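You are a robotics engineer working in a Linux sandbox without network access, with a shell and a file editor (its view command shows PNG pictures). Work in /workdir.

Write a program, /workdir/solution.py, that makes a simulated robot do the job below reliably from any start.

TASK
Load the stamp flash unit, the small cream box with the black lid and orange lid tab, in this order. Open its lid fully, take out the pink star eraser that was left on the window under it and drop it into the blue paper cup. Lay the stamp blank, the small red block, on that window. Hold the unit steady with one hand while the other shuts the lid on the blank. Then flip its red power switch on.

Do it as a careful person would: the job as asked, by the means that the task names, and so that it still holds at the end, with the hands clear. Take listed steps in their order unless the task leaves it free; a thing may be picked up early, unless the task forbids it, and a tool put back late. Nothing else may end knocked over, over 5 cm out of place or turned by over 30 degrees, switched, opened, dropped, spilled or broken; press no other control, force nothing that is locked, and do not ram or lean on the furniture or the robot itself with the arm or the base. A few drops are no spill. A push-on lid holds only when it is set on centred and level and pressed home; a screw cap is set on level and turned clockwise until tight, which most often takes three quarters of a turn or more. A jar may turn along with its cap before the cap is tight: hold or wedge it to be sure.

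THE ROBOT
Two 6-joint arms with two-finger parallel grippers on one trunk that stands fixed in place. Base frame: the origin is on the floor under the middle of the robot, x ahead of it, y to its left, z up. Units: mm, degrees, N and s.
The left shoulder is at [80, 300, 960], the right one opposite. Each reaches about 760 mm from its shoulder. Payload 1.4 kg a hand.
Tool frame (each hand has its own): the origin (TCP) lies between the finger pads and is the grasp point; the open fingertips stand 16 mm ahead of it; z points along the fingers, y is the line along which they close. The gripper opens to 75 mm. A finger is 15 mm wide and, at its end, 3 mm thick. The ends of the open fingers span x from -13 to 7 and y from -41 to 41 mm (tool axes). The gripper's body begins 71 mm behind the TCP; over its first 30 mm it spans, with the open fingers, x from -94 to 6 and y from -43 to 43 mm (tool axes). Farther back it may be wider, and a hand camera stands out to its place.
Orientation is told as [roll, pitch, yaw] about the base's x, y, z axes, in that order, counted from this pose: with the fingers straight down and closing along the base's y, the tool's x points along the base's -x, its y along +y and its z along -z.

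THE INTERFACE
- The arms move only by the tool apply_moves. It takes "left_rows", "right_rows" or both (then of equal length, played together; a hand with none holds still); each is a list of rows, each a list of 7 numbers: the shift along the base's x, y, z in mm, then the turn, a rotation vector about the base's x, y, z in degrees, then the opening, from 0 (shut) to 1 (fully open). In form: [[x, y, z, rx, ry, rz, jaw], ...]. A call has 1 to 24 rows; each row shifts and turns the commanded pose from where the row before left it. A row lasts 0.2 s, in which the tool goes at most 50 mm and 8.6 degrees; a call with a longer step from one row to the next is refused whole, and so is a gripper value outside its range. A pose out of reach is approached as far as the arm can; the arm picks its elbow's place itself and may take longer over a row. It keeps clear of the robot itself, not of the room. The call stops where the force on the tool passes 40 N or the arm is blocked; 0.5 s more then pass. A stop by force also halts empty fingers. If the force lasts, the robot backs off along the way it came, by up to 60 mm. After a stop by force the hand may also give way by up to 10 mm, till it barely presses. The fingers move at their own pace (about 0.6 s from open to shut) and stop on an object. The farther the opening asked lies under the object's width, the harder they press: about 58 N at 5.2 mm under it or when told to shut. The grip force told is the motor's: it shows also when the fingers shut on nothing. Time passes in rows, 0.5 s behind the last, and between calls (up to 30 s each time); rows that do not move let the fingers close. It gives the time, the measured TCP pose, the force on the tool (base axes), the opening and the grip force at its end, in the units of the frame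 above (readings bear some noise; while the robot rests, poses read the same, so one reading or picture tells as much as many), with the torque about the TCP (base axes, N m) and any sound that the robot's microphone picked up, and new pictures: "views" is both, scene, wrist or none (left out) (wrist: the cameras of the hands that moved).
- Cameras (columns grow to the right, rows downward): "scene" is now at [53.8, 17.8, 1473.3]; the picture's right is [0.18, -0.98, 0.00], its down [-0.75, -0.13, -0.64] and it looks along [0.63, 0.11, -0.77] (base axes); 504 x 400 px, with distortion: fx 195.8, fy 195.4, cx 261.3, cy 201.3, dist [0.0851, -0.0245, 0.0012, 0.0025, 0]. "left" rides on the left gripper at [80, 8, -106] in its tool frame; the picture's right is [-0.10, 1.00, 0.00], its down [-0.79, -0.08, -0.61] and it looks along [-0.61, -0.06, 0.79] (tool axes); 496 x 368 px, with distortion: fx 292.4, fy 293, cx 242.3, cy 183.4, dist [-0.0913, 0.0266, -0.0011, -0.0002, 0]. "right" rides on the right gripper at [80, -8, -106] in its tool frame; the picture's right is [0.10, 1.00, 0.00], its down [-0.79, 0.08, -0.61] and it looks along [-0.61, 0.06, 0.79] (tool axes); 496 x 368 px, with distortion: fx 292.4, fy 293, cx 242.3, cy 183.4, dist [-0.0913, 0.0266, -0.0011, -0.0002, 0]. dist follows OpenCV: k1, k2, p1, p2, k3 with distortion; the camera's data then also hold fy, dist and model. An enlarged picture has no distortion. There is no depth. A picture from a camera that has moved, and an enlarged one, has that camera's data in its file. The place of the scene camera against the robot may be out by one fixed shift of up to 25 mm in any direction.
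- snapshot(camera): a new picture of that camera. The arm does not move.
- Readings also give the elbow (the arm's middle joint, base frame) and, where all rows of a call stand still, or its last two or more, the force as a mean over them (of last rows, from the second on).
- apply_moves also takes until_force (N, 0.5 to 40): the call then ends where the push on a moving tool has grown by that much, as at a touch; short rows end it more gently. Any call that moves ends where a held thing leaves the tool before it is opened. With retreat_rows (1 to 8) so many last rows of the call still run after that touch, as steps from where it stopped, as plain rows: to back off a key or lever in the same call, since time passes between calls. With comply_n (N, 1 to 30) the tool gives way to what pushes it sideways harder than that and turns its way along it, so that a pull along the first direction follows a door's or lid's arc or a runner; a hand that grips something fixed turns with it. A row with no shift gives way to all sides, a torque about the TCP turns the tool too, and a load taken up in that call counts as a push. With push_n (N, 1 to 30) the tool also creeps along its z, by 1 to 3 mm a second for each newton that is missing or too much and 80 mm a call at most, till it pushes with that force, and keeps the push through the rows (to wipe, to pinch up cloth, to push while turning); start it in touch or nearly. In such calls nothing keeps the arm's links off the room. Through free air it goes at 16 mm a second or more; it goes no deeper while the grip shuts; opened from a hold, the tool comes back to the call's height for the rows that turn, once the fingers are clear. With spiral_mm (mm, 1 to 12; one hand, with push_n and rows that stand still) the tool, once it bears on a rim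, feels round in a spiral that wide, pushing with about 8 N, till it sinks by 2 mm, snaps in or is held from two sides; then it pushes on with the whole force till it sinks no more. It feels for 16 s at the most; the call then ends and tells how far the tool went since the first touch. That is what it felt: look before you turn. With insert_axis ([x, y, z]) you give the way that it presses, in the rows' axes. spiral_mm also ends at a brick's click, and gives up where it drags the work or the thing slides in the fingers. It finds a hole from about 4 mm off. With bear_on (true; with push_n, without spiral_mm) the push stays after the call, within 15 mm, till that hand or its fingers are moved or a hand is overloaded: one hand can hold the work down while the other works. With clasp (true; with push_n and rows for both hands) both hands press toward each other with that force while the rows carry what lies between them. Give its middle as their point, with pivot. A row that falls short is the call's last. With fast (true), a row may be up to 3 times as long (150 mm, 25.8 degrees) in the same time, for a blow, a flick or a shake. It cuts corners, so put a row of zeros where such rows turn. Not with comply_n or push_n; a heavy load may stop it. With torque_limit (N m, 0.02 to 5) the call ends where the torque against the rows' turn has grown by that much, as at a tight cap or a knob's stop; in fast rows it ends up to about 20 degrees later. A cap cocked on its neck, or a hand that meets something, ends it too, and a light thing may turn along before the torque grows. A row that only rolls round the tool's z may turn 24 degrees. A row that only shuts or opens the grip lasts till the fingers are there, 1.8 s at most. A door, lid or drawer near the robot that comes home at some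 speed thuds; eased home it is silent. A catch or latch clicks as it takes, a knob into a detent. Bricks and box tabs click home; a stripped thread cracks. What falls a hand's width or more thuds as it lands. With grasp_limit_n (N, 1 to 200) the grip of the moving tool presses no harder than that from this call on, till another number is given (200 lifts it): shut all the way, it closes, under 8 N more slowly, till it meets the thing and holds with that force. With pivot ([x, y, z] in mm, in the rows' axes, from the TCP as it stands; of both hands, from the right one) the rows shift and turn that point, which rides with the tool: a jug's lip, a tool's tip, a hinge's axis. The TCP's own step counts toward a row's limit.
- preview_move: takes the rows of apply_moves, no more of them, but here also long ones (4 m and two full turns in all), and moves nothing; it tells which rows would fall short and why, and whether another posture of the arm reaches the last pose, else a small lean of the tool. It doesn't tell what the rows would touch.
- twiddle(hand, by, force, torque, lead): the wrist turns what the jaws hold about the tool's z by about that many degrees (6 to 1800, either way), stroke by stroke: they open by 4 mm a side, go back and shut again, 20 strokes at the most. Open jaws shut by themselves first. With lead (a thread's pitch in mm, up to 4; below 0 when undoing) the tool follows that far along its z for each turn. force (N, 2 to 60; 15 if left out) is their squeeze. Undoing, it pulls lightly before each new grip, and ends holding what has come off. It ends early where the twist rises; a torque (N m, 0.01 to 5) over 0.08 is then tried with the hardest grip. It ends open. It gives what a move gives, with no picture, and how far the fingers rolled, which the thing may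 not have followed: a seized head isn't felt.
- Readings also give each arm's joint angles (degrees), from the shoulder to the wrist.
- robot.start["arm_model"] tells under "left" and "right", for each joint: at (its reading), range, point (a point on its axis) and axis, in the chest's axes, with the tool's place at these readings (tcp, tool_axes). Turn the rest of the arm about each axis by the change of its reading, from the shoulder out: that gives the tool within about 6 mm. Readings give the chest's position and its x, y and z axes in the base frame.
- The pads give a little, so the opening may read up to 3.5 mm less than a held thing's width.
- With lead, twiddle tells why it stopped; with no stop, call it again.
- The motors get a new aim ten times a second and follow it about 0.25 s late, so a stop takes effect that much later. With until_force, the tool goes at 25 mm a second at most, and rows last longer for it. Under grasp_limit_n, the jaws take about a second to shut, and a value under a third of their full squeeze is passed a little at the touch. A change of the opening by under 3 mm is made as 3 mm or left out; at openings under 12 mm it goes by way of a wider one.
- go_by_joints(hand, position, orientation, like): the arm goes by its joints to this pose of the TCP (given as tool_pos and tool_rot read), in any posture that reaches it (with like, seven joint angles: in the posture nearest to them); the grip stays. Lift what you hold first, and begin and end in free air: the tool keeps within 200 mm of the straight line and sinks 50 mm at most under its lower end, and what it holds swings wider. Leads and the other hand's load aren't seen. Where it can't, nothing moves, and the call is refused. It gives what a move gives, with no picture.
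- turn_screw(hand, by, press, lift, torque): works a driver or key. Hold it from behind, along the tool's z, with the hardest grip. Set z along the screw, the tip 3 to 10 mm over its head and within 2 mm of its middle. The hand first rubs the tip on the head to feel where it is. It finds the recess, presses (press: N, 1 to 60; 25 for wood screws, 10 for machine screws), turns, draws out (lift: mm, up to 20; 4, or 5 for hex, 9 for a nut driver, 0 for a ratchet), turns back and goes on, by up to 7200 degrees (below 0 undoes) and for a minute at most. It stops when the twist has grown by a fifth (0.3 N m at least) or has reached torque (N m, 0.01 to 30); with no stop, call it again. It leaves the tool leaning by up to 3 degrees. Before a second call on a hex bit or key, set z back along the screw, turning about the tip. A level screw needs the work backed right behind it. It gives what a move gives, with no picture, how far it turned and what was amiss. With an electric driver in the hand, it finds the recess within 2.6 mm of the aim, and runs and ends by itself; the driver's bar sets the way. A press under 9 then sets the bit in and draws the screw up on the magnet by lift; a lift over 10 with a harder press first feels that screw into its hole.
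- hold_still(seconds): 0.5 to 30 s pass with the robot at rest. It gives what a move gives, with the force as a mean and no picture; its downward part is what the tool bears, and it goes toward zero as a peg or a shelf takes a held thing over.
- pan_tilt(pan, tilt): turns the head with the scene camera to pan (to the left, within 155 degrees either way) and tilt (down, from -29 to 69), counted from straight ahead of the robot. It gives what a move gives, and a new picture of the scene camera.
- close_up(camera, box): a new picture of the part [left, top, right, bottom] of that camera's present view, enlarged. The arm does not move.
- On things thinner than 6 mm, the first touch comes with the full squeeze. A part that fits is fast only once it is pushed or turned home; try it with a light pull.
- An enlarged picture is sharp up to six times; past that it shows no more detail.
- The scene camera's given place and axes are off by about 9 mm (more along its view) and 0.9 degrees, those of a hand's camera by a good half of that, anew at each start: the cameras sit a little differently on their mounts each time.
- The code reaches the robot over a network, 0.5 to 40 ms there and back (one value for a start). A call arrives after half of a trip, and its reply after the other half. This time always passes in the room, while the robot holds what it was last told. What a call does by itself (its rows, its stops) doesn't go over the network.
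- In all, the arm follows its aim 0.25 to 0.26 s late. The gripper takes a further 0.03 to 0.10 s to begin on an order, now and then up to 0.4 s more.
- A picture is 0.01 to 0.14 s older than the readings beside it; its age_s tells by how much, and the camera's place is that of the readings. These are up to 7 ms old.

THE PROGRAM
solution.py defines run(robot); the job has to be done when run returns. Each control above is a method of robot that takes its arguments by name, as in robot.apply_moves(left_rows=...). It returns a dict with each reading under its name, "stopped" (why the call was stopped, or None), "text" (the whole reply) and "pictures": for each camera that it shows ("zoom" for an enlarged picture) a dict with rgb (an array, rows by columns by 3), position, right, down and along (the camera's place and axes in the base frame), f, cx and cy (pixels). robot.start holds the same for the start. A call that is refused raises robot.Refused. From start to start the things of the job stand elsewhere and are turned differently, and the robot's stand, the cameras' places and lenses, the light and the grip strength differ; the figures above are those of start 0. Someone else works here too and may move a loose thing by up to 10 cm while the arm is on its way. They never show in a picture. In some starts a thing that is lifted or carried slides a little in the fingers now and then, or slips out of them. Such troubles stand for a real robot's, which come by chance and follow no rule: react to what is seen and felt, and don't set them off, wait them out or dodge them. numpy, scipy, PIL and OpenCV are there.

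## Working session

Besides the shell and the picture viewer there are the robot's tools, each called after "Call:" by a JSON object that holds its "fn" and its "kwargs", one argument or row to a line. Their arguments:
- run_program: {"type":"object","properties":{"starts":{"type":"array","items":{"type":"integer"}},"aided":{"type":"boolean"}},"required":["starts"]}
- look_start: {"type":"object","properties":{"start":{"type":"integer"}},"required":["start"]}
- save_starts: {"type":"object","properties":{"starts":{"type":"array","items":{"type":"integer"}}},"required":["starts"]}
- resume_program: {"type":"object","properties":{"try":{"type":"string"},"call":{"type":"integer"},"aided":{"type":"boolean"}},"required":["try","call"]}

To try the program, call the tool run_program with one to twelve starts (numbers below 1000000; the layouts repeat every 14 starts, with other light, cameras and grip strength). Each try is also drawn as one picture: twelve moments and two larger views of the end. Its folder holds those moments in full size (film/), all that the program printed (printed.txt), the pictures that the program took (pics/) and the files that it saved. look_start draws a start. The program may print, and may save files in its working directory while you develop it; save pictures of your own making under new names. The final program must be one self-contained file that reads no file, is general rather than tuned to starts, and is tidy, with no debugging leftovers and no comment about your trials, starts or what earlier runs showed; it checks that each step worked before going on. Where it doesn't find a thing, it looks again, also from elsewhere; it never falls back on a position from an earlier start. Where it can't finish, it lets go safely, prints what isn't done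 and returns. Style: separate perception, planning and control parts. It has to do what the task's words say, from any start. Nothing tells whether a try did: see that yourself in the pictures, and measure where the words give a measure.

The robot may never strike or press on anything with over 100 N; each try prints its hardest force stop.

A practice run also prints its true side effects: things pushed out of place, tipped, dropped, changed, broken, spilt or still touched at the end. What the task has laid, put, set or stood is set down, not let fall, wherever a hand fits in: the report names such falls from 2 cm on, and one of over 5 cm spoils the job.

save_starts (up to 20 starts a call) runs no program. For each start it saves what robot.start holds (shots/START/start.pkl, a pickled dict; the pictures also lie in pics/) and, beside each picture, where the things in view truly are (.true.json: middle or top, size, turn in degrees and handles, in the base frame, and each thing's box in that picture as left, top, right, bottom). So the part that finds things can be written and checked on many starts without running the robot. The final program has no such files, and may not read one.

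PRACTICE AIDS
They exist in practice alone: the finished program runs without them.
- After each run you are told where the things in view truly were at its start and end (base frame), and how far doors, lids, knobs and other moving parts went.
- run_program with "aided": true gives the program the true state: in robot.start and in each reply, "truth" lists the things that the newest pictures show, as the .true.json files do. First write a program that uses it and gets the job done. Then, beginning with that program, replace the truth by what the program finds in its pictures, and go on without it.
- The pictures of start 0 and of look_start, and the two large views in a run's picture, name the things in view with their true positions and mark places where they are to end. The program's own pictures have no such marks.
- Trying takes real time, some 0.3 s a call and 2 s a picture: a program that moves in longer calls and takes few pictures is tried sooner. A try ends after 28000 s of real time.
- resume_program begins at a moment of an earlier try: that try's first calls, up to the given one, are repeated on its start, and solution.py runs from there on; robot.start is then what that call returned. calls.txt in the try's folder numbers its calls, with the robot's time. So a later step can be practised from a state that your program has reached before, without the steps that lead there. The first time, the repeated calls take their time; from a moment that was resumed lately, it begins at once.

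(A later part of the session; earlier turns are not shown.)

```bash
cd /workdir; cat src/h_control.py
```

```text
# ======================================================================================================
# Control: the head and the hands
# ======================================================================================================


class Rig:
    """The link to the robot. It keeps the newest readings."""

    def __init__(self, robot):
        self.robot, self.state = robot, robot.start

    def call(self, control, **arguments):
        try:
            reply = getattr(self.robot, control)(**arguments)
        except self.robot.Refused as refusal:
            raise Trouble(f"{control} was refused: {refusal}") from refusal
        if "left_tool_pos" in reply:
            self.state = reply
        return reply


class Head:
    """The scene camera. error (a shift and a turn) corrects the pose that is given for it."""

    AIMS = ((0.0, 45.0), (25.0, 38.0), (-25.0, 38.0), (0.0, 60.0))

    def __init__(self, rig):
        self.rig, self.error, self.aim, self.wide = rig, np.zeros(6), None, None

    def corrected(self, view):
        return view.seen_from(view.pose.moved(self.error[:3], self.error[3:]))

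    def turn_to(self, aim):
        self.aim, self.wide = aim, View(self.rig.call("pan_tilt", pan=aim[0], tilt=aim[1])["pictures"]["scene"])

    def look(self):
        return self.corrected(View(self.rig.call("snapshot", camera="scene")["pictures"]["scene"]))

    def enlarge(self, point, radius):
        wide = self.corrected(self.wide)
        half = np.clip(radius * wide.focal[0] / wide.pose.local(point)[2], 20, 180) * np.array([1, 0.8])
        middle = np.clip(wide.project(point), half, wide.size - half - 1)
        box = [int(edge) for edge in (*(middle - half), *(middle + half))]
        return self.corrected(View(self.rig.call("close_up", camera="scene", box=box)["pictures"]["zoom"]))

    def find_unit(self):
        """The shut unit's pose, or None. As the unit stands level on the bench, it also levels the camera."""
        for guess in unit_guesses(self.look()):
            view = self.enlarge(guess.at(Z * 60), 230)
            fit = Fit(lambda x: (view.seen_from(view.pose.moved(Z * x[0], (x[1], x[2], 0))),
                                 unit_parts(guess.moved(x[3:6], Z * x[6]), 0, LEVER_OFF)), [16, 1, 1, 30, 30, 5, 8], 80, 3.0)
            if fit.share() > 0.65:
                self.error = self.error + [0, 0, *fit.x[:3], 0]
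                return guess.moved(fit.x[3:6], Z * fit.x[6])
        return None

    def align(self, bench):
        """Corrects the camera's pose by the unit, after the head has turned."""
        view = self.enlarge(bench.unit.at(Z * 100), 270)
        fit = Fit(lambda x: (view.seen_from(view.pose.moved(x[:3], x[3:])), bench.fixture()), [8, 8, 8, 0.7, 0.7, 0.7], 50, 3.0)
        if fit.share() > 0.65:
            self.error = self.error + fit.x


class Hand:
    """One arm, moved in true poses. bias (six joint offsets and a shift) tells these from the readings."""

    BIAS_SPREAD = np.array([1.0, 1.0, 1.5, 2.5, 2.5, 3.0, 16, 16, 10])
    BIAS_DRIFT = np.array([0.2, 0.15, 0.2, 0.3, 0.3, 0.4, 0.7, 0.7, 0.7])

    def __init__(self, rig, side):
        self.rig, self.side, self.arm = rig, side, Arm(rig.state, side)
        self.bias, self.covariance, self.last_fix = np.zeros(9), np.diag(self.BIAS_SPREAD ** 2), self.reading.p
        self.aim, self.opening, self.parked = self.joints, FULL_GAP, False
        self.mount = self.reading.inverse() @ View(rig.state["pictures"][side]).pose
        self.load, self.hold = None, None

    def read(self, name):
        return np.array(self.rig.state[f"{self.side}_{name}"], float)

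    @property
    def reading(self):
        turned = Rotation.from_euler("xyz", self.read("tool_rot"), degrees=True).as_matrix()
        return Pose(self.read("tool_pos"), turned @ FINGERS_DOWN)

    @property
    def joints(self):
        return self.read("joint angles")[Arm.JOINTS]

    @property
    def gap(self):
        return float(self.read("finger_gap"))

    @property
    def pose(self):
        return self.pose_with(self.bias)

    def pose_with(self, bias):
        reading, joints = self.reading, self.joints
        plain, true = self.arm.forward(joints), self.arm.forward(joints + bias[:6])
        return Pose(reading.p + true.p - plain.p + bias[6:], true.R @ plain.R.T @ reading.R)

    def pose_at(self, joints):
        return self.arm.forward(joints + self.bias[:6]).moved(self.bias[6:])

    def joints_for(self, goal, seed=None, margin=0.0):
        """The motor angles that bring the tool to the goal, or None."""
        seed = self.arm.seed(goal) if seed is None else seed + self.bias[:6]
        joints, miss = self.arm.inverse(goal.moved(-self.bias[6:]), seed)
        joints = joints - self.bias[:6]
        inside = (joints > self.arm.limits[:, 0] + margin).all() and (joints < self.arm.limits[:, 1] - margin).all()
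        return joints if miss < 1 and inside and joints[2] > 17 + margin else None

    def reach(self, goal):
        joints = self.joints_for(goal, self.aim)
        if joints is None:
            raise Trouble(f"the {self.side} hand cannot reach {np.round(goal.p)}")
        return joints

    def hull(self):
        """Points on the hand and on what it holds (tool frame)."""
        points = hand_points(self.side, max(self.gap, self.opening))
        return np.vstack([points, self.hold.at(self.load.corners())]) if self.load else points

    # ---- moving

    def play(self, rows, **options):
        """Runs rows of shifts and turns; tells why they were cut short, if they were."""
        jaw, self.parked = float(np.clip(self.opening / FULL_GAP, 0, 1)), False
        rows = [[*map(float, row), jaw] for row in rows]
        for first in range(0, len(rows), 24):
            reply = self.rig.call("apply_moves", **{f"{self.side}_rows": rows[first:first + 24]}, **options)
            stop = reply["stopped"] or next((key for key in reply if key.startswith(f"{self.side} hand")), None)
            if self.load and self.gap < 6:
                name, self.load.place, self.load, self.aim = self.load.name, None, None, self.joints if stop else self.aim
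                raise Trouble(f"the {name} slipped out of the fingers")
            if stop:
                self.aim = self.joints
                return stop
        return None

    def run(self, route, pace):
        """Runs through a list of motor angles, easing in and out, at up to pace mm a row, and comes to rest."""
        route = np.array([self.aim, *route])
        fine = np.vstack([np.linspace(a, b, 6, endpoint=False) for a, b in zip(route, route[1:])] + [route[-1:]])
        poses = [self.arm.forward(joints) for joints in fine]
        way = np.cumsum([0] + [max(norm(b.p - a.p) / pace, norm(turn_between(a.R, b.R)) / min(6.5, pace / 2.5), 1e-6)
                               for a, b in zip(poses, poses[1:])])
        steps = np.arange(int(np.ceil(way[-1])) + 1)
        speeds = np.minimum(np.minimum(steps, steps[::-1]) + 0.5, 1)
        marks = np.r_[0, np.cumsum(speeds)] / speeds.sum() * way[-1]
        poses = [self.arm.forward(np.array([np.interp(mark, way, angles) for angles in fine.T])) for mark in marks]
        self.aim = route[-1]
        return self.play([np.r_[b.p - a.p, turn_between(a.R, b.R)] for a, b in zip(poses, poses[1:])] + [np.zeros(6)] * 2)

    def expect_no(self, stop):
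        if stop:
            raise Trouble(f"the {self.side} hand was stopped: {stop}")

    def travel(self, goal, obstacles):
        self.expect_no(self.run(plan_route(self, goal, self.hull(), obstacles), 22.0 if self.load else 32.0))

    def slide(self, goal, pace=9.0):
        """Moves on a straight line."""
        start = self.pose_at(self.aim)
        pieces = int(norm(goal.p - start.p) / 25) + 1
        return self.run([self.reach(start.towards(goal, (k + 1) / pieces)) for k in range(pieces)], pace)

    def settle(self, goal, tolerance=1.5):
        """Slides to the goal and takes out what friction and sag leave of the way (in free air)."""
        if norm(self.pose_at(self.aim).p - goal.p) > 0.5:
            self.slide(goal)
        for _ in range(5):
            shift, rotation = goal.p - self.pose.p, turn_between(self.pose.R, goal.R)
            if norm(shift) < tolerance or norm(shift) > 40:
                break
            self.play([np.r_[shift, rotation * min(0.7, 4 / max(norm(rotation), 1e-6))] * 0.4] * 2 + [np.zeros(6)])
        if norm(goal.p - self.pose.p) > tolerance + 6:
            raise Trouble(f"the {self.side} hand did not get to its place")

    def push(self, pose, force, pace=12.0):
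        """Commands the pose, and as much beyond it as makes the soft arm exert the force there."""
        joints = self.reach(pose)
        joints = np.clip(joints + self.arm.give(joints, force), *(self.arm.limits + [1, -1]).T)
        joints[2] = max(joints[2], 18)
        return self.run([joints], pace)

    def set_gap(self, gap, **options):
        self.opening = gap
        self.play([np.zeros(6)], **options)
        self.play([np.zeros(6)])

    def grip(self, force):
        self.set_gap(0, grasp_limit_n=force)

    def let_go(self, gap):
        self.load = None
        self.set_gap(gap)

    # ---- seeing

    def look(self):
        """A picture of the hand's camera, posed in the tool frame, with the fingers masked."""
        view = View(self.rig.call("snapshot", camera=self.side)["pictures"][self.side]).seen_from(self.mount)
        mask = np.zeros(view.free.shape, np.uint8)
        body = [(6.5, -62, -60), (6.5, 62, -60), (6.5, 62, -120), (6.5, -62, -120)]
        for shape in [body] + [Finger(side, self.gap).place(Finger.SHADOW) for side in (-1, 1)]:
            cv2.fillPoly(mask, [np.round(view.project(shape)).astype(np.int32)], 1)
        view.free = cv2.dilate(mask, np.ones((9, 9), np.uint8)) == 0
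        return view

    def in_room(self, view):
        return view.seen_from(self.pose @ self.mount)

    def calibrate_mount(self):
        """Finds how the camera sits on the hand from the outline of the open fingers."""
        view = View(self.rig.call("snapshot", camera=self.side)["pictures"][self.side])
        fingers = [Finger(side, self.gap) for side in (-1, 1)]
        fit = Fit(lambda x: (view.seen_from(self.mount.moved(x[:3], x[3:])), fingers), [5, 4, 5, 0.35, 0.35, 0.35], 30, 2.0)
        if fit.share() > 0.7:
            self.mount = self.mount.moved(fit.x[:3], fit.x[3:])
        return fit.share() > 0.7

    def doubt_bias(self):
        self.covariance = np.diag(self.BIAS_SPREAD ** 2)

    def fix(self, view, parts, spread, accept):
        """Fits the bias and the parameters of parts(x) to the picture. Gives the latter, or None if not accepted."""
        def model(x):
            pose = self.pose_with(self.bias + x[:9])
            held = blinds(self.load.shape(pose @ self.hold)) if self.load else []
            return view.seen_from(pose @ self.mount), parts(x[9:]) + held

        drift = self.BIAS_DRIFT * (1 + norm(self.reading.p - self.last_fix) / 100)
        root = np.diag(np.r_[np.zeros(9), spread])
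        root[:9, :9] = np.linalg.cholesky(self.covariance + np.diag(drift ** 2))
        fit = Fit(model, root, 60, 4.0)
        if not accept(fit):
            return None
        self.bias, self.covariance, self.last_fix = self.bias + fit.x[:9], fit.covariance[:9, :9], self.reading.p
        return fit.x[9:]

    def see_hold(self, view):
        """Notes how far the held thing has slid or turned between the pads."""
        fit = Fit(lambda x: (view, self.load.shape(self.hold.moved(x[:3], Y * x[3]))), [6, 1.5, 6, 9], 40, 2.0)
        if fit.share() > 0.6:
            self.hold = self.hold.moved(fit.x[:3], Y * fit.x[3])
```

```bash
cd /workdir; cat src/i_job.py
```

```text
# ======================================================================================================
# Control: the steps of the job
# ======================================================================================================

ATTEMPTS = 5
GRIP_FORCE, PINCH_FORCE, HOLD_FORCE = 30.0, 14.0, 12.0
LEAD_FORCE = 0.28  # N for each degree by which the command runs ahead of the lid


class Job:
    """Each step begins by looking at how things stand, so that it can be tried again after a mishap."""

    def __init__(self, robot):
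        self.rig, self.bench, self.attempt = Rig(robot), Bench(), 0
        self.head, self.hands = Head(self.rig), [Hand(self.rig, side) for side in SIDES]

    # ---- getting about

    def travel(self, hand, goal):
        hand.travel(goal, self.bench.obstacles(but=hand.load) if self.bench.unit else [])

    def park(self, hand):
        if not hand.parked:
            side = SIDES[hand.side]
            self.travel(hand, Pose((360, side * 400, 1080), pointing(side * 18, 45)))
            hand.set_gap(FULL_GAP)
            hand.parked = True

    def clear_hands(self):
        """Puts back what a hand still holds, draws the hands away from what they touch, and parks them."""
        for hand in self.hands:
            if hand.load:
                self.set_down(hand, hand.load.place.p, tilt_of(hand.pose))
            if self.bench.unit and clearance(hand.hull(), hand.pose, self.bench.obstacles()) < 8:
                hand.slide(hand.pose)
                hand.let_go(min(hand.gap + 8, FULL_GAP))
                hand.slide(hand.pose.moved(-55 * hand.pose.R[:, 2]))
            self.park(hand)

    # ---- looking

    def look_round(self, search):
        """Tries the search with the head as it is, then turned other ways."""
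        for aim in sorted(Head.AIMS, key=lambda other: other != self.head.aim):
            if aim != self.head.aim:
                self.head.turn_to(aim)
                if self.bench.unit:
                    self.head.align(self.bench)
            if search():
                return True
        return False

    def check_unit(self):
        """Parks the hands and sees where the unit stands, and how its lid and switch are."""
        bench, before = self.bench, self.bench.unit
        self.clear_hands()
        angles = (bench.lid, 0, LID_OPEN, *range(12, 90, 15))
        if not self.look_round(lambda: fit_unit(self.head.enlarge(before.at(Z * 110), 280), bench, angles)):
            raise Trouble("lost sight of the unit")
        if norm(bench.unit.p - before.p) > 5:
            for hand in self.hands:
                hand.doubt_bias()

    def seen(self, thing):
        return locate(thing, self.bench, self.head.look(), self.head.enlarge)

    def seen_by(self, hand, thing):
        view = hand.in_room(hand.look())
        return locate(thing, self.bench, view, lambda point, radius: view)

    def find(self, thing):
        """Looks for a loose thing with the head, then with each hand's camera from above the bench."""
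        if self.look_round(lambda: self.seen(thing)):
            return
        for hand in self.hands:
            self.orient(hand)
            beside = self.bench.unit.p + [-70, SIDES[hand.side] * 170, 0]
            self.travel(hand, plan_peek(hand, self.bench, beside, 60))
            found = self.seen_by(hand, thing)
            self.park(hand)
            if found:
                return
        raise Trouble(f"the {thing.name} was not found")

    def sight(self, hand, thing=None):
        """Lets the hand find its true pose, the lid's angle and the thing's place from its own camera."""
        bench, view = self.bench, hand.look()
        if hand.load:
            hand.see_hold(view)
        others = [part for part in bench.loose(but=thing) if not hand.load or hand.load.name not in part.name]

        def parts(x):
            return bench.fixture(bench.lid + x[0]) + blinds(others) + (thing.parts(x[1:]) if thing else [])

        x = hand.fix(view, parts, [1.5, 4, 4, 4], lambda fit: (thing.share(fit) if thing else fit.share()) > 0.55)
        if x is not None:
            bench.lid = bench.lid + x[0]
            if thing:
                thing.place = thing.shifted(x[1:])
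        return x is not None

    def orient(self, hand):
        """Shows the hand the unit from a safe distance."""
        self.travel(hand, plan_outlook(hand, self.bench))
        if not self.sight(hand):
            hand.doubt_bias()
            if not self.sight(hand):
                raise Trouble(f"the {hand.side} hand does not see the unit where it was")

    # ---- loose things

    def take(self, thing, target):
        """Picks the thing up in a grasp that can bring it to the target."""
        hand = plan_grasp(self.hands, self.bench, thing, target).hand
        self.orient(hand)
        grasp = plan_grasp([hand], self.bench, thing, target)
        approach = thing.place.inverse() @ grasp.pose
        self.travel(hand, hover(grasp.pose, 60))
        for height in (60, 28):
            hand.settle(hover(thing.place @ approach, height), 4)
            if not self.sight(hand, thing):
                raise Trouble(f"the {thing.name} is no longer where it was")
        hand.opening = open_gap(grasp.width)
        hand.settle((thing.place @ approach).moved(Z * 3), 2)
        hand.settle(thing.place @ approach)
        hand.grip(GRIP_FORCE)
        if not 0.4 * grasp.width < hand.gap < grasp.width + 6:
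            raise Trouble(f"the fingers did not close on the {thing.name}")
        hand.load, hand.hold = thing, hand.pose.inverse() @ thing.frame
        hand.hold.p[1] -= hand.hold.at(thing.corners())[:, 1].mean()
        hand.expect_no(hand.slide(hover(hand.pose_at(hand.aim), 22)))
        return grasp

    def set_down(self, hand, target, tilt):
        """Lowers the held thing onto the target until it touches, and lets go."""
        thing = hand.load
        self.travel(hand, hover(release_pose(hand, thing, hand.hold, target, tilt), 28))
        self.sight(hand)
        pose = release_pose(hand, thing, hand.hold, target, tilt)
        hand.settle(pose.moved(Z * 6), 2)
        hand.slide(pose.moved(Z * -5), 4)
        frame = pose @ hand.hold @ thing.rest.inverse()
        hand.let_go(open_gap(hand.gap))
        thing.place = Pose(target, turn(Z * frame.yaw))
        hand.slide(hover(pose, 45))

    def drop_in_cup(self, hand, tilt):
        """Lets the held thing go just above the cup's rim, once the hand's camera has seen the cup under it."""
        cup, thing = self.bench.cup, hand.load
        for _ in range(4):
            pose = drop_pose(hand, self.bench, thing, hand.hold, tilt)
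            self.travel(hand, pose)
            hand.settle(pose, 3)
            if self.sight(hand, cup):
                if norm((hand.pose @ hand.hold).at(thing.corners()).mean(0)[:2] - cup.place.p[:2]) < 7:
                    hand.let_go(open_gap(hand.gap))
                    thing.place = None
                    hand.slide(hand.pose_at(hand.aim).moved(Z * 30))
                    return
            elif not (self.seen_by(hand, cup) or self.seen(cup)):
                break
        raise Trouble("the cup is no longer where it was")

    def eraser_is_in_cup(self):
        cup = self.bench.cup
        self.find(cup)
        if pink_in_cup(self.head.enlarge(cup.place.at(Z * 50), 110), cup):
            return True
        hand = min(self.hands, key=lambda other: norm(other.arm.points[0] - cup.place.p))
        self.travel(hand, plan_peek(hand, self.bench, cup.place.at(Z * 30), 70))
        view, seen_cup = hand.in_room(hand.look()), copy.copy(cup)
        fit_thing(view, self.bench, seen_cup, cup.place.p)
        self.park(hand)
        return pink_in_cup(view, seen_cup)

    # ---- the lid

    def fork_lid(self, hand, edge):
        """Slips the fingers astride the lid's side edge."""
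        bench = self.bench
        hand.opening = FORK_GAP if bench.lid < 15 else FORK_GAP + 14
        self.travel(hand, fork_pose(hand, bench.unit, edge, bench.lid, -40))
        if not self.sight(hand) and bench.lid < 15:
            raise Trouble("the lid is no longer where it was")
        hand.settle(fork_pose(hand, bench.unit, edge, bench.lid, -12))
        hand.settle(fork_pose(hand, bench.unit, edge, bench.lid, FORK_DEPTH), 3)
        hand.set_gap(FORK_GAP)

    def swing_lid(self, hand, edge, goal, press, watch=lambda: None):
        """Turns the lid to its end and presses it there. The command leads as far as the lid's resistance needs."""
        unit, way = self.bench.unit, 1 if goal else -1
        command, angle, lag = self.bench.lid, self.bench.lid, 0.0
        while way * (command - angle) < 30 / LEAD_FORCE:
            if way * (goal - angle) > 6:
                lag = max(way * (command - angle), 0)
            elif way * (command - goal) >= lag + press / LEAD_FORCE:
                break
            command += way * 7
            on_arc = np.clip(np.clip(command, angle - 18, angle + 18), -3, LID_OPEN + 4)
            force = lid_frame(unit, angle).R[:, 2] * (command - on_arc) * LEAD_FORCE
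            hand.push(fork_pose(hand, unit, edge, on_arc, FORK_DEPTH), force, 8.0)
            angle = fork_angle(unit, hand.pose)
            watch()
        self.bench.lid = float(np.clip(angle - 2 * way, 0, LID_OPEN))

    def unfork_lid(self, hand, edge):
        bench = self.bench
        hand.slide(fork_pose(hand, bench.unit, edge, bench.lid, FORK_DEPTH), 12)
        hand.set_gap(FORK_GAP + (4 if bench.lid < 15 else 16))
        hand.settle(fork_pose(hand, bench.unit, edge, bench.lid, FORK_DEPTH), 3)
        hand.slide(fork_pose(hand, bench.unit, edge, bench.lid, -40))

    # ---- the steps

    def survey(self):
        for hand in self.hands:
            if hand.pose.p[2] < USUAL_BENCH_HEIGHT + 80:
                hand.slide(hand.pose.moved(Z * 85), 30)
            self.park(hand)
            hand.calibrate_mount()

        def unit_found():
            self.bench.unit = self.head.find_unit()
            return self.bench.unit is not None

        if not self.look_round(unit_found):
            raise Trouble("the unit was not found")
        self.find(self.bench.cup)
        self.find(self.bench.blank)

    def open_lid(self):
        self.check_unit()
        if self.bench.lid < LID_OPEN - 2.5:
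            hand, edge = plan_fork(self.hands, self.bench)
            self.orient(hand)
            self.fork_lid(hand, edge)
            self.swing_lid(hand, edge, LID_OPEN, 2 + 2 * self.attempt)
            self.unfork_lid(hand, edge)
            self.check_unit()
        if self.bench.lid < LID_OPEN - 2.5:
            raise Trouble(f"the lid is open by {self.bench.lid:.0f} degrees only")

    def bin_eraser(self):
        bench = self.bench
        self.open_lid()
        if self.attempt and not self.seen(bench.eraser) and self.eraser_is_in_cup():
            return
        self.find(bench.cup)
        self.find(bench.eraser)
        mouth = bench.cup.place.at(Z * (CUP_HEIGHT + 20))
        if not can_carry(self.hands, bench, bench.eraser, mouth):
            stopover = bench.unit.at((-15, -55, UNIT_TOP))
            grasp = self.take(bench.eraser, stopover)
            self.set_down(grasp.hand, stopover, grasp.release_tilt)
            self.clear_hands()
            self.find(bench.eraser)
        grasp = self.take(bench.eraser, mouth)
        self.drop_in_cup(grasp.hand, grasp.release_tilt)
        self.clear_hands()
        if not self.eraser_is_in_cup():
            raise Trouble("the eraser is not seen in the cup")

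    def lay_blank(self):
        bench, blank = self.bench, self.bench.blank
        self.open_lid()
        self.find(blank)
        if not on_window(bench, blank):
            grasp = self.take(blank, bench.unit.at(WINDOW))
            self.set_down(grasp.hand, bench.unit.at(WINDOW), grasp.release_tilt)
            self.clear_hands()
            self.find(blank)
        if not on_window(bench, blank) or blank.rest is not blank.rests[0]:
            raise Trouble("the blank does not lie flat on the window")

    def shut_lid(self):
        bench = self.bench
        self.check_unit()
        hand, edge = plan_fork(self.hands, bench)
        helper, = (other for other in self.hands if other is not hand)
        self.orient(hand)
        self.fork_lid(hand, edge)
        self.orient(helper)
        rest = plan_hold(helper, bench, hand, edge)
        self.travel(helper, hover(rest, 35))
        self.sight(helper)
        helper.grip(PINCH_FORCE)
        helper.settle(rest.moved(Z * 5), 2)
        helper.push(rest, -Z * HOLD_FORCE)
        self.swing_lid(hand, edge, 0, 8 + 5 * self.attempt)
        self.unfork_lid(hand, edge)
        helper.slide(hover(rest, 45), 12)
        self.check_unit()
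        if bench.lid > 1.5:
            raise Trouble(f"the lid stands open by {bench.lid:.0f} degrees")

    def switch_on(self):
        bench = self.bench
        self.check_unit()
        if bench.lever == LEVER_OFF:
            self.seen(bench.cup)
            hand = plan_pinch(self.hands, bench)[0]
            self.orient(hand)
            pose = plan_pinch([hand], bench)[1]
            self.travel(hand, pinch_lead_in(pose))
            if not self.sight(hand):
                raise Trouble("the switch is no longer where it was")
            hand.opening = 36
            hand.settle(pose)
            hand.grip(PINCH_FORCE + 10 * self.attempt)
            if hand.gap < 6:
                raise Trouble("the fingers missed the switch")
            low, raised = hand.pose.p[2], pose.moved(Z * 16)
            for force in np.arange(0, 31, 1.5):
                hand.push(raised, Z * force)
                if hand.pose.p[2] > low + 13 + 2 * self.attempt:
                    break
            hand.slide(raised, 14)
            hand.let_go(36)
            hand.slide(pinch_lead_in(raised))
            self.check_unit()
        if bench.lever == LEVER_OFF:
            raise Trouble("the switch is still off")

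    def carry_out(self, step):
        for self.attempt in range(ATTEMPTS):
            try:
                return step()
            except Trouble as trouble:
                print(f"{step.__name__}: {trouble}")
                if self.attempt == ATTEMPTS - 1:
                    raise


def run(robot):
    job = Job(robot)
    steps = [("find the things", job.survey), ("open the lid", job.open_lid),
             ("drop the eraser into the cup", job.bin_eraser), ("lay the blank on the window", job.lay_blank),
             ("shut the lid", job.shut_lid), ("switch the unit on", job.switch_on)]
    for index, (_, step) in enumerate(steps):
        try:
            job.carry_out(step)
        except Trouble:
            print("Not done: " + "; ".join(name for name, _ in steps[index:]))
            job.clear_hands()
            return
    print("Done: the eraser is in the cup, the blank lies under the shut lid, and the unit is on.")
```

```bash
cd /workdir; cat dev/rec.py dev/build.sh dev/lib.py dev/t2.py; ls runs; ls runs/008_start0 | head -80; cat runs/008_start0/printed.txt
```

```text
# ---- development recorder (not part of the final program)
import pickle as _pickle, traceback as _tb
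np.set_printoptions(suppress=True, precision=1, linewidth=220)
class _Rec:
    def __init__(s, robot):
        s._r=robot; s.start=robot.start; s.Refused=robot.Refused; s.log=[('start',{},robot.start)]; s.T={}; s._t(robot.start)
    def _t(s,r):
        for t in r.get('truth',[]): s.T[t['name']]=t
    def __getattr__(s,n):
        f=getattr(s._r,n)
        def g(**k):
            r=f(**k); s.log.append((n,k,r)); s._t(r)
            odd={a:b for a,b in r.items() if (a=='stopped' and b) or 'hand' in a or 'sound' in a or 'hear' in a or 'micro' in a}
            if odd: note('   !',str(odd)[:200])
            return r
        return g
_notes=[]; _rec=None; _job=None
def note(*a): _notes.append(f'[{len(_rec.log)-1}] '+' '.join(f'{x:.2f}' if isinstance(x,(float,np.floating)) else str(x) for x in a))
def _draw(view,parts,name):
    im=view.rgb.copy(); o=Outline(view,parts,3)
    for p,s in zip(o.pixels,view.shows(o.pixels)): cv2.circle(im,tuple(np.round(p).astype(int)),0,(0,255,0) if s else (255,0,255),-1)
    cv2.imwrite(f'd{len(_rec.log)-1:03d}_{name}.png',im[...,::-1])
def _wrap(owner,name,after=None,before=None):
    f=owner[name] if isinstance(owner,dict) else getattr(owner,name)
    def g(*a,**k):
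        pre=before(*a,**k) if before else None
        r=f(*a,**k)
        if after: after(r,pre,*a,**k)
        return r
    g.__name__=name
    owner.__setitem__(name,g) if isinstance(owner,dict) else setattr(owner,name,g)
_U=lambda p:_job.bench.unit.local(p) if _job.bench.unit else p
_V=lambda p:p@_job.bench.unit.R if _job.bench.unit else p
def _init(r,pre,job,robot):
    global _job; _job=job
_wrap(Job,'__init__',_init)
for _n in 'survey open_lid bin_eraser lay_blank shut_lid switch_on take set_down drop_in_cup eraser_is_in_cup fork_lid swing_lid unfork_lid'.split():
    _wrap(Job,_n,None,lambda job,*a,_n=_n,**k:note('==',_n,job.attempt,'t',job.rig.state['time']))
_fits=[]
_wrap(Fit,'__init__',lambda r,pre,f,*a,**k:_fits.append(f) or _fits.__delitem__(slice(0,-3)))
def _sh(f): return f'share {f.share():.2f} '+' '.join(f'{k[:3]}{a}/{b}' for k,(a,b) in f.matched.items())
def _fix(r,pre,h,view,parts,*a):
    f=_fits[-1]; note('  fix',h.side,'OK' if r is not None else 'FAIL',_U(h.pose.p),'d',_V(h.pose.p-pre.p),turn_between(pre.R,h.pose.R),'x',f.x[9:],_sh(f))
    v,p=f.model(np.linalg.lstsq(f.root,f.x,rcond=None)[0]); _draw(v,p+(h.load.shape(h.pose@h.hold) if h.load else []),'fix')
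_wrap(Hand,'fix',_fix,lambda h,*a:h.pose)
_wrap(Hand,'calibrate_mount',lambda r,pre,h:note('  mount',h.side,_fits[-1].x,_fits[-1].share()))
_wrap(Hand,'see_hold',lambda r,pre,h,v:note('  hold',_fits[-1].x,_sh(_fits[-1])))
_wrap(Hand,'settle',lambda r,pre,h,g,*a:note('  settle',h.side,_U(g.p),'err',_V(h.pose.p-g.p),turn_between(g.R,h.pose.R),'n',len(_rec.log)-pre),lambda *a:len(_rec.log))
_wrap(Hand,'push',lambda r,pre,h,g,F,*a:note('  push',h.side,'F',_V(F),'lag',_V(h.pose.p-g.p),'rot',_V(turn_between(g.R,h.pose.R)),'ft',_V(h.read('ft_force')),'ang %.1f'%fork_angle(_job.bench.unit,h.pose),'gap',h.gap))
_wrap(Hand,'set_gap',lambda r,pre,h,g,**k:note('  gap',h.side,float(g),h.gap,float(h.read('grasp_force'))))
_wrap(Head,'find_unit',lambda r,pre,h:note('  unit',r and (r.p,round(r.yaw,1)),h.error,_sh(_fits[-1])))
def _fu(r,pre,view,b,*a): note('  fit_unit',r,b.unit.p,b.unit.yaw,'lid',float(b.lid),b.lever,_sh(_fits[-1])); _draw(view,b.fixture(),'unit')
_wrap(globals(),'fit_unit',_fu)
def _ft(r,pre,view,b,t,spot):
    note('  thing',t.name,r,*((t.place.p,'u',_U(t.place.p),round(t.place.yaw),t.rests.index(t.rest)) if r else (spot,)))
    _draw(view,t.parts() if r else [],t.name) if r else None
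_wrap(globals(),'fit_thing',_ft)
_wrap(globals(),'pink_in_cup',lambda r,pre,*a:note('  pink',r))
_wrap(globals(),'plan_grasp',lambda r,pre,*a:note('  grasp',r.hand.side,'tilt',tilt_of(r.pose),'w',r.width,'rel',r.release_tilt))
_run=run
def run(robot):
    global _rec
    _rec=_Rec(robot)
    import builtins
    globals()['print']=lambda *a:(note('PRINT',*a),builtins.print(*a))
    try: _run(_rec)
    except Exception: note(_tb.format_exc()); raise
    finally:
        _pickle.dump(_rec.log,open('log.pkl','wb')); open('notes.txt','w').write('\n'.join(_notes)+'\n')
#!/bin/bash
cd /workdir
if [ "$1" = final ]; then cat src/[a-z]_*.py > solution.py; else cat src/[a-z]_*.py dev/rec.py > solution.py; fi
python3 -c "import ast;ast.parse(open('/workdir/solution.py').read())" && wc -l solution.py
import glob,pickle,sys,os
for f in sorted(glob.glob('/workdir/src/[a-z]_*.py')): exec(compile(open(f).read(),f,'exec'))
np.set_printoptions(suppress=True, precision=1, linewidth=220)
from PIL import Image
def load(run): return pickle.load(open(glob.glob(f'/workdir/runs/{run}*')[0]+'/log.pkl','rb'))
def rpose(r,h): return Pose(r[h+'_tool_pos'],Rotation.from_euler('xyz',r[h+'_tool_rot'],degrees=True).as_matrix()@FINGERS_DOWN)
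def draw(view,parts,scale=1):
    im=cv2.resize(view.rgb,None,fx=scale,fy=scale,interpolation=cv2.INTER_CUBIC); o=Outline(view,parts,3)
    for p,s in zip(o.pixels,view.shows(o.pixels)): cv2.circle(im,tuple(np.round((p+.5)*scale-.5).astype(int)),1 if scale>1 else 0,(0,255,0) if s else (255,0,255),-1)
    return im
def sheet(ims,cols,out='/tmp/a.png',w=None):
    h0,w0=ims[0].shape[:2]
    if w: h0,w0=int(h0*w/w0),w
    ims=[cv2.resize(i,(w0,h0),interpolation=cv2.INTER_AREA) for i in ims]
    while len(ims)%cols: ims.append(ims[0]*0)
    Image.fromarray(np.vstack([np.hstack(ims[k:k+cols]) for k in range(0,len(ims),cols)])).save(out)
from lib import *
import time
LAY={0:(670,100,503,-138,491,156,-154),1:(670,-100,570,-331,581,103,90),2:(620,-50,476,-292,477,172,-12),3:(720,50,603,-145,631,254,91),4:(720,50,567,-211,595,232,-72),5:(620,-100,473,-353,479,183,119),6:(670,-100,510,-348,534,76,-30),7:(670,-50,564,-260,598,137,-36),8:(720,50,587,-159,540,217,-143),9:(620,50,502,-200,435,272,107),10:(620,-50,468,-240,444,141,136),11:(670,-50,542,-242,579,131,-49),12:(670,-100,475,-279,573,177,-47),13:(620,50,510,-179,492,313,101)}
class R0: pass
def setup(s):
    r=R0(); r.start=pickle.load(open(f'/workdir/shots/{s}/start.pkl','rb')); job=Job(r); b=job.bench; l=LAY[s]
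    b.unit=Pose((l[0],l[1],880),turn(Z*-45)); b.cup.place=Pose((l[2],l[3],880)); b.blank.place=Pose((l[4],l[5],880),turn(Z*l[6])); b.eraser.place=Pose((l[0]+1.6,l[1]+2.2,960),turn(Z*36))
    return job,b
def d(h,p,b,gap=60,but=None,t=SUPPORTS): return f'{h.side[0]} t{tilt_of(p):.0f} sw{wrap(heading(p.R[:,2])-h.arm.azimuth(p.p)):.0f} j3={h.joints_for(p)[2]:.0f} c{clearance(hand_points(h.side,gap),p,b.obstacles(but),t):.0f}'
def tr(f):
    try: return f()
    except Trouble as e: return str(e)
def one(s):
    job,b=setup(s); H=job.hands; t0=time.time(); out=[]
    h,edge=plan_fork(H,b); out.append(f'fork {h.side[0]}{edge} j3 {[round(h.joints_for(fork_pose(h,b.unit,edge,a,17))[2]) for a in (0,104)]}'); b.lid=100
    def g(th,tg):
        G=plan_grasp(H,b,th,tg); return f'{th.name} {d(G.hand,G.pose,b,open_gap(G.width),th)} w{G.width:.0f} rel{G.release_tilt}'
    out.append(tr(lambda:g(b.eraser,b.cup.place.at(Z*90)))); b.eraser.place=None; out.append(tr(lambda:g(b.blank,b.unit.at(WINDOW))))
    b.blank.place=Pose(b.unit.at(WINDOW))
    def hold():
        p=plan_hold(H[1],b,h,edge); sw=np.vstack([fork_pose(h,b.unit,edge,a,dd).at(hand_points('left',34)) for a in range(-4,70,6) for dd in (-45,17)])
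        return f'hold u{b.unit.local(p.at(FINGERTIP))[0]:.0f} {d(H[1],p,b,0)} hh{Sweep(sw,0).distance(p.at(hand_points("right",0))).min():.0f}'
    out.append(tr(hold)); b.lid=0
    def pinch():
        hh,p=plan_pinch(H,b); return f'pinch t{tilt_of(p):.0f} off{wrap(heading(p.R[:,2])-45):.0f} {hh.side[0]}'
    out.append(tr(pinch)); out.append(tr(lambda:'peek t%.0f'%tilt_of(plan_peek(H[1],b,b.cup.place.at(Z*30),70))))
    return f'{s} '+' | '.join(out)+f' {time.time()-t0:.0f}s'
if __name__=='__main__':
    from multiprocessing import Pool
    print(*Pool(os.cpu_count()).map(one,range(14)),sep='\n')
002_start1
003_start0
004_start0
005_start0
005_start7
006_start0
007_start11
007_start2
007_start6
008_start0
calls.txt
d015_cup.png
d017_blank.png
d018_unit.png
d020_fix.png
d022_fix.png
d054_unit.png
d055_unit.png
d057_cup.png
d062_eraser.png
d064_fix.png
d068_fix.png
d070_fix.png
d085_fix.png
d088_cup.png
d092_fix.png
d100_cup.png
d102_unit.png
d104_blank.png
d106_fix.png
d108_fix.png
d111_fix.png
d123_fix.png
d134_blank.png
d135_unit.png
d137_fix.png
d139_fix.png
d146_fix.png
d148_fix.png
d187_unit.png
d188_unit.png
d190_cup.png
d192_fix.png
d194_fix.png
d218_unit.png
film
film.png
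log.pkl
notes.txt
pics
printed.txt
solution.py
Done: the eraser is in the cup, the blank lies under the shut lid, and the unit is on.
```

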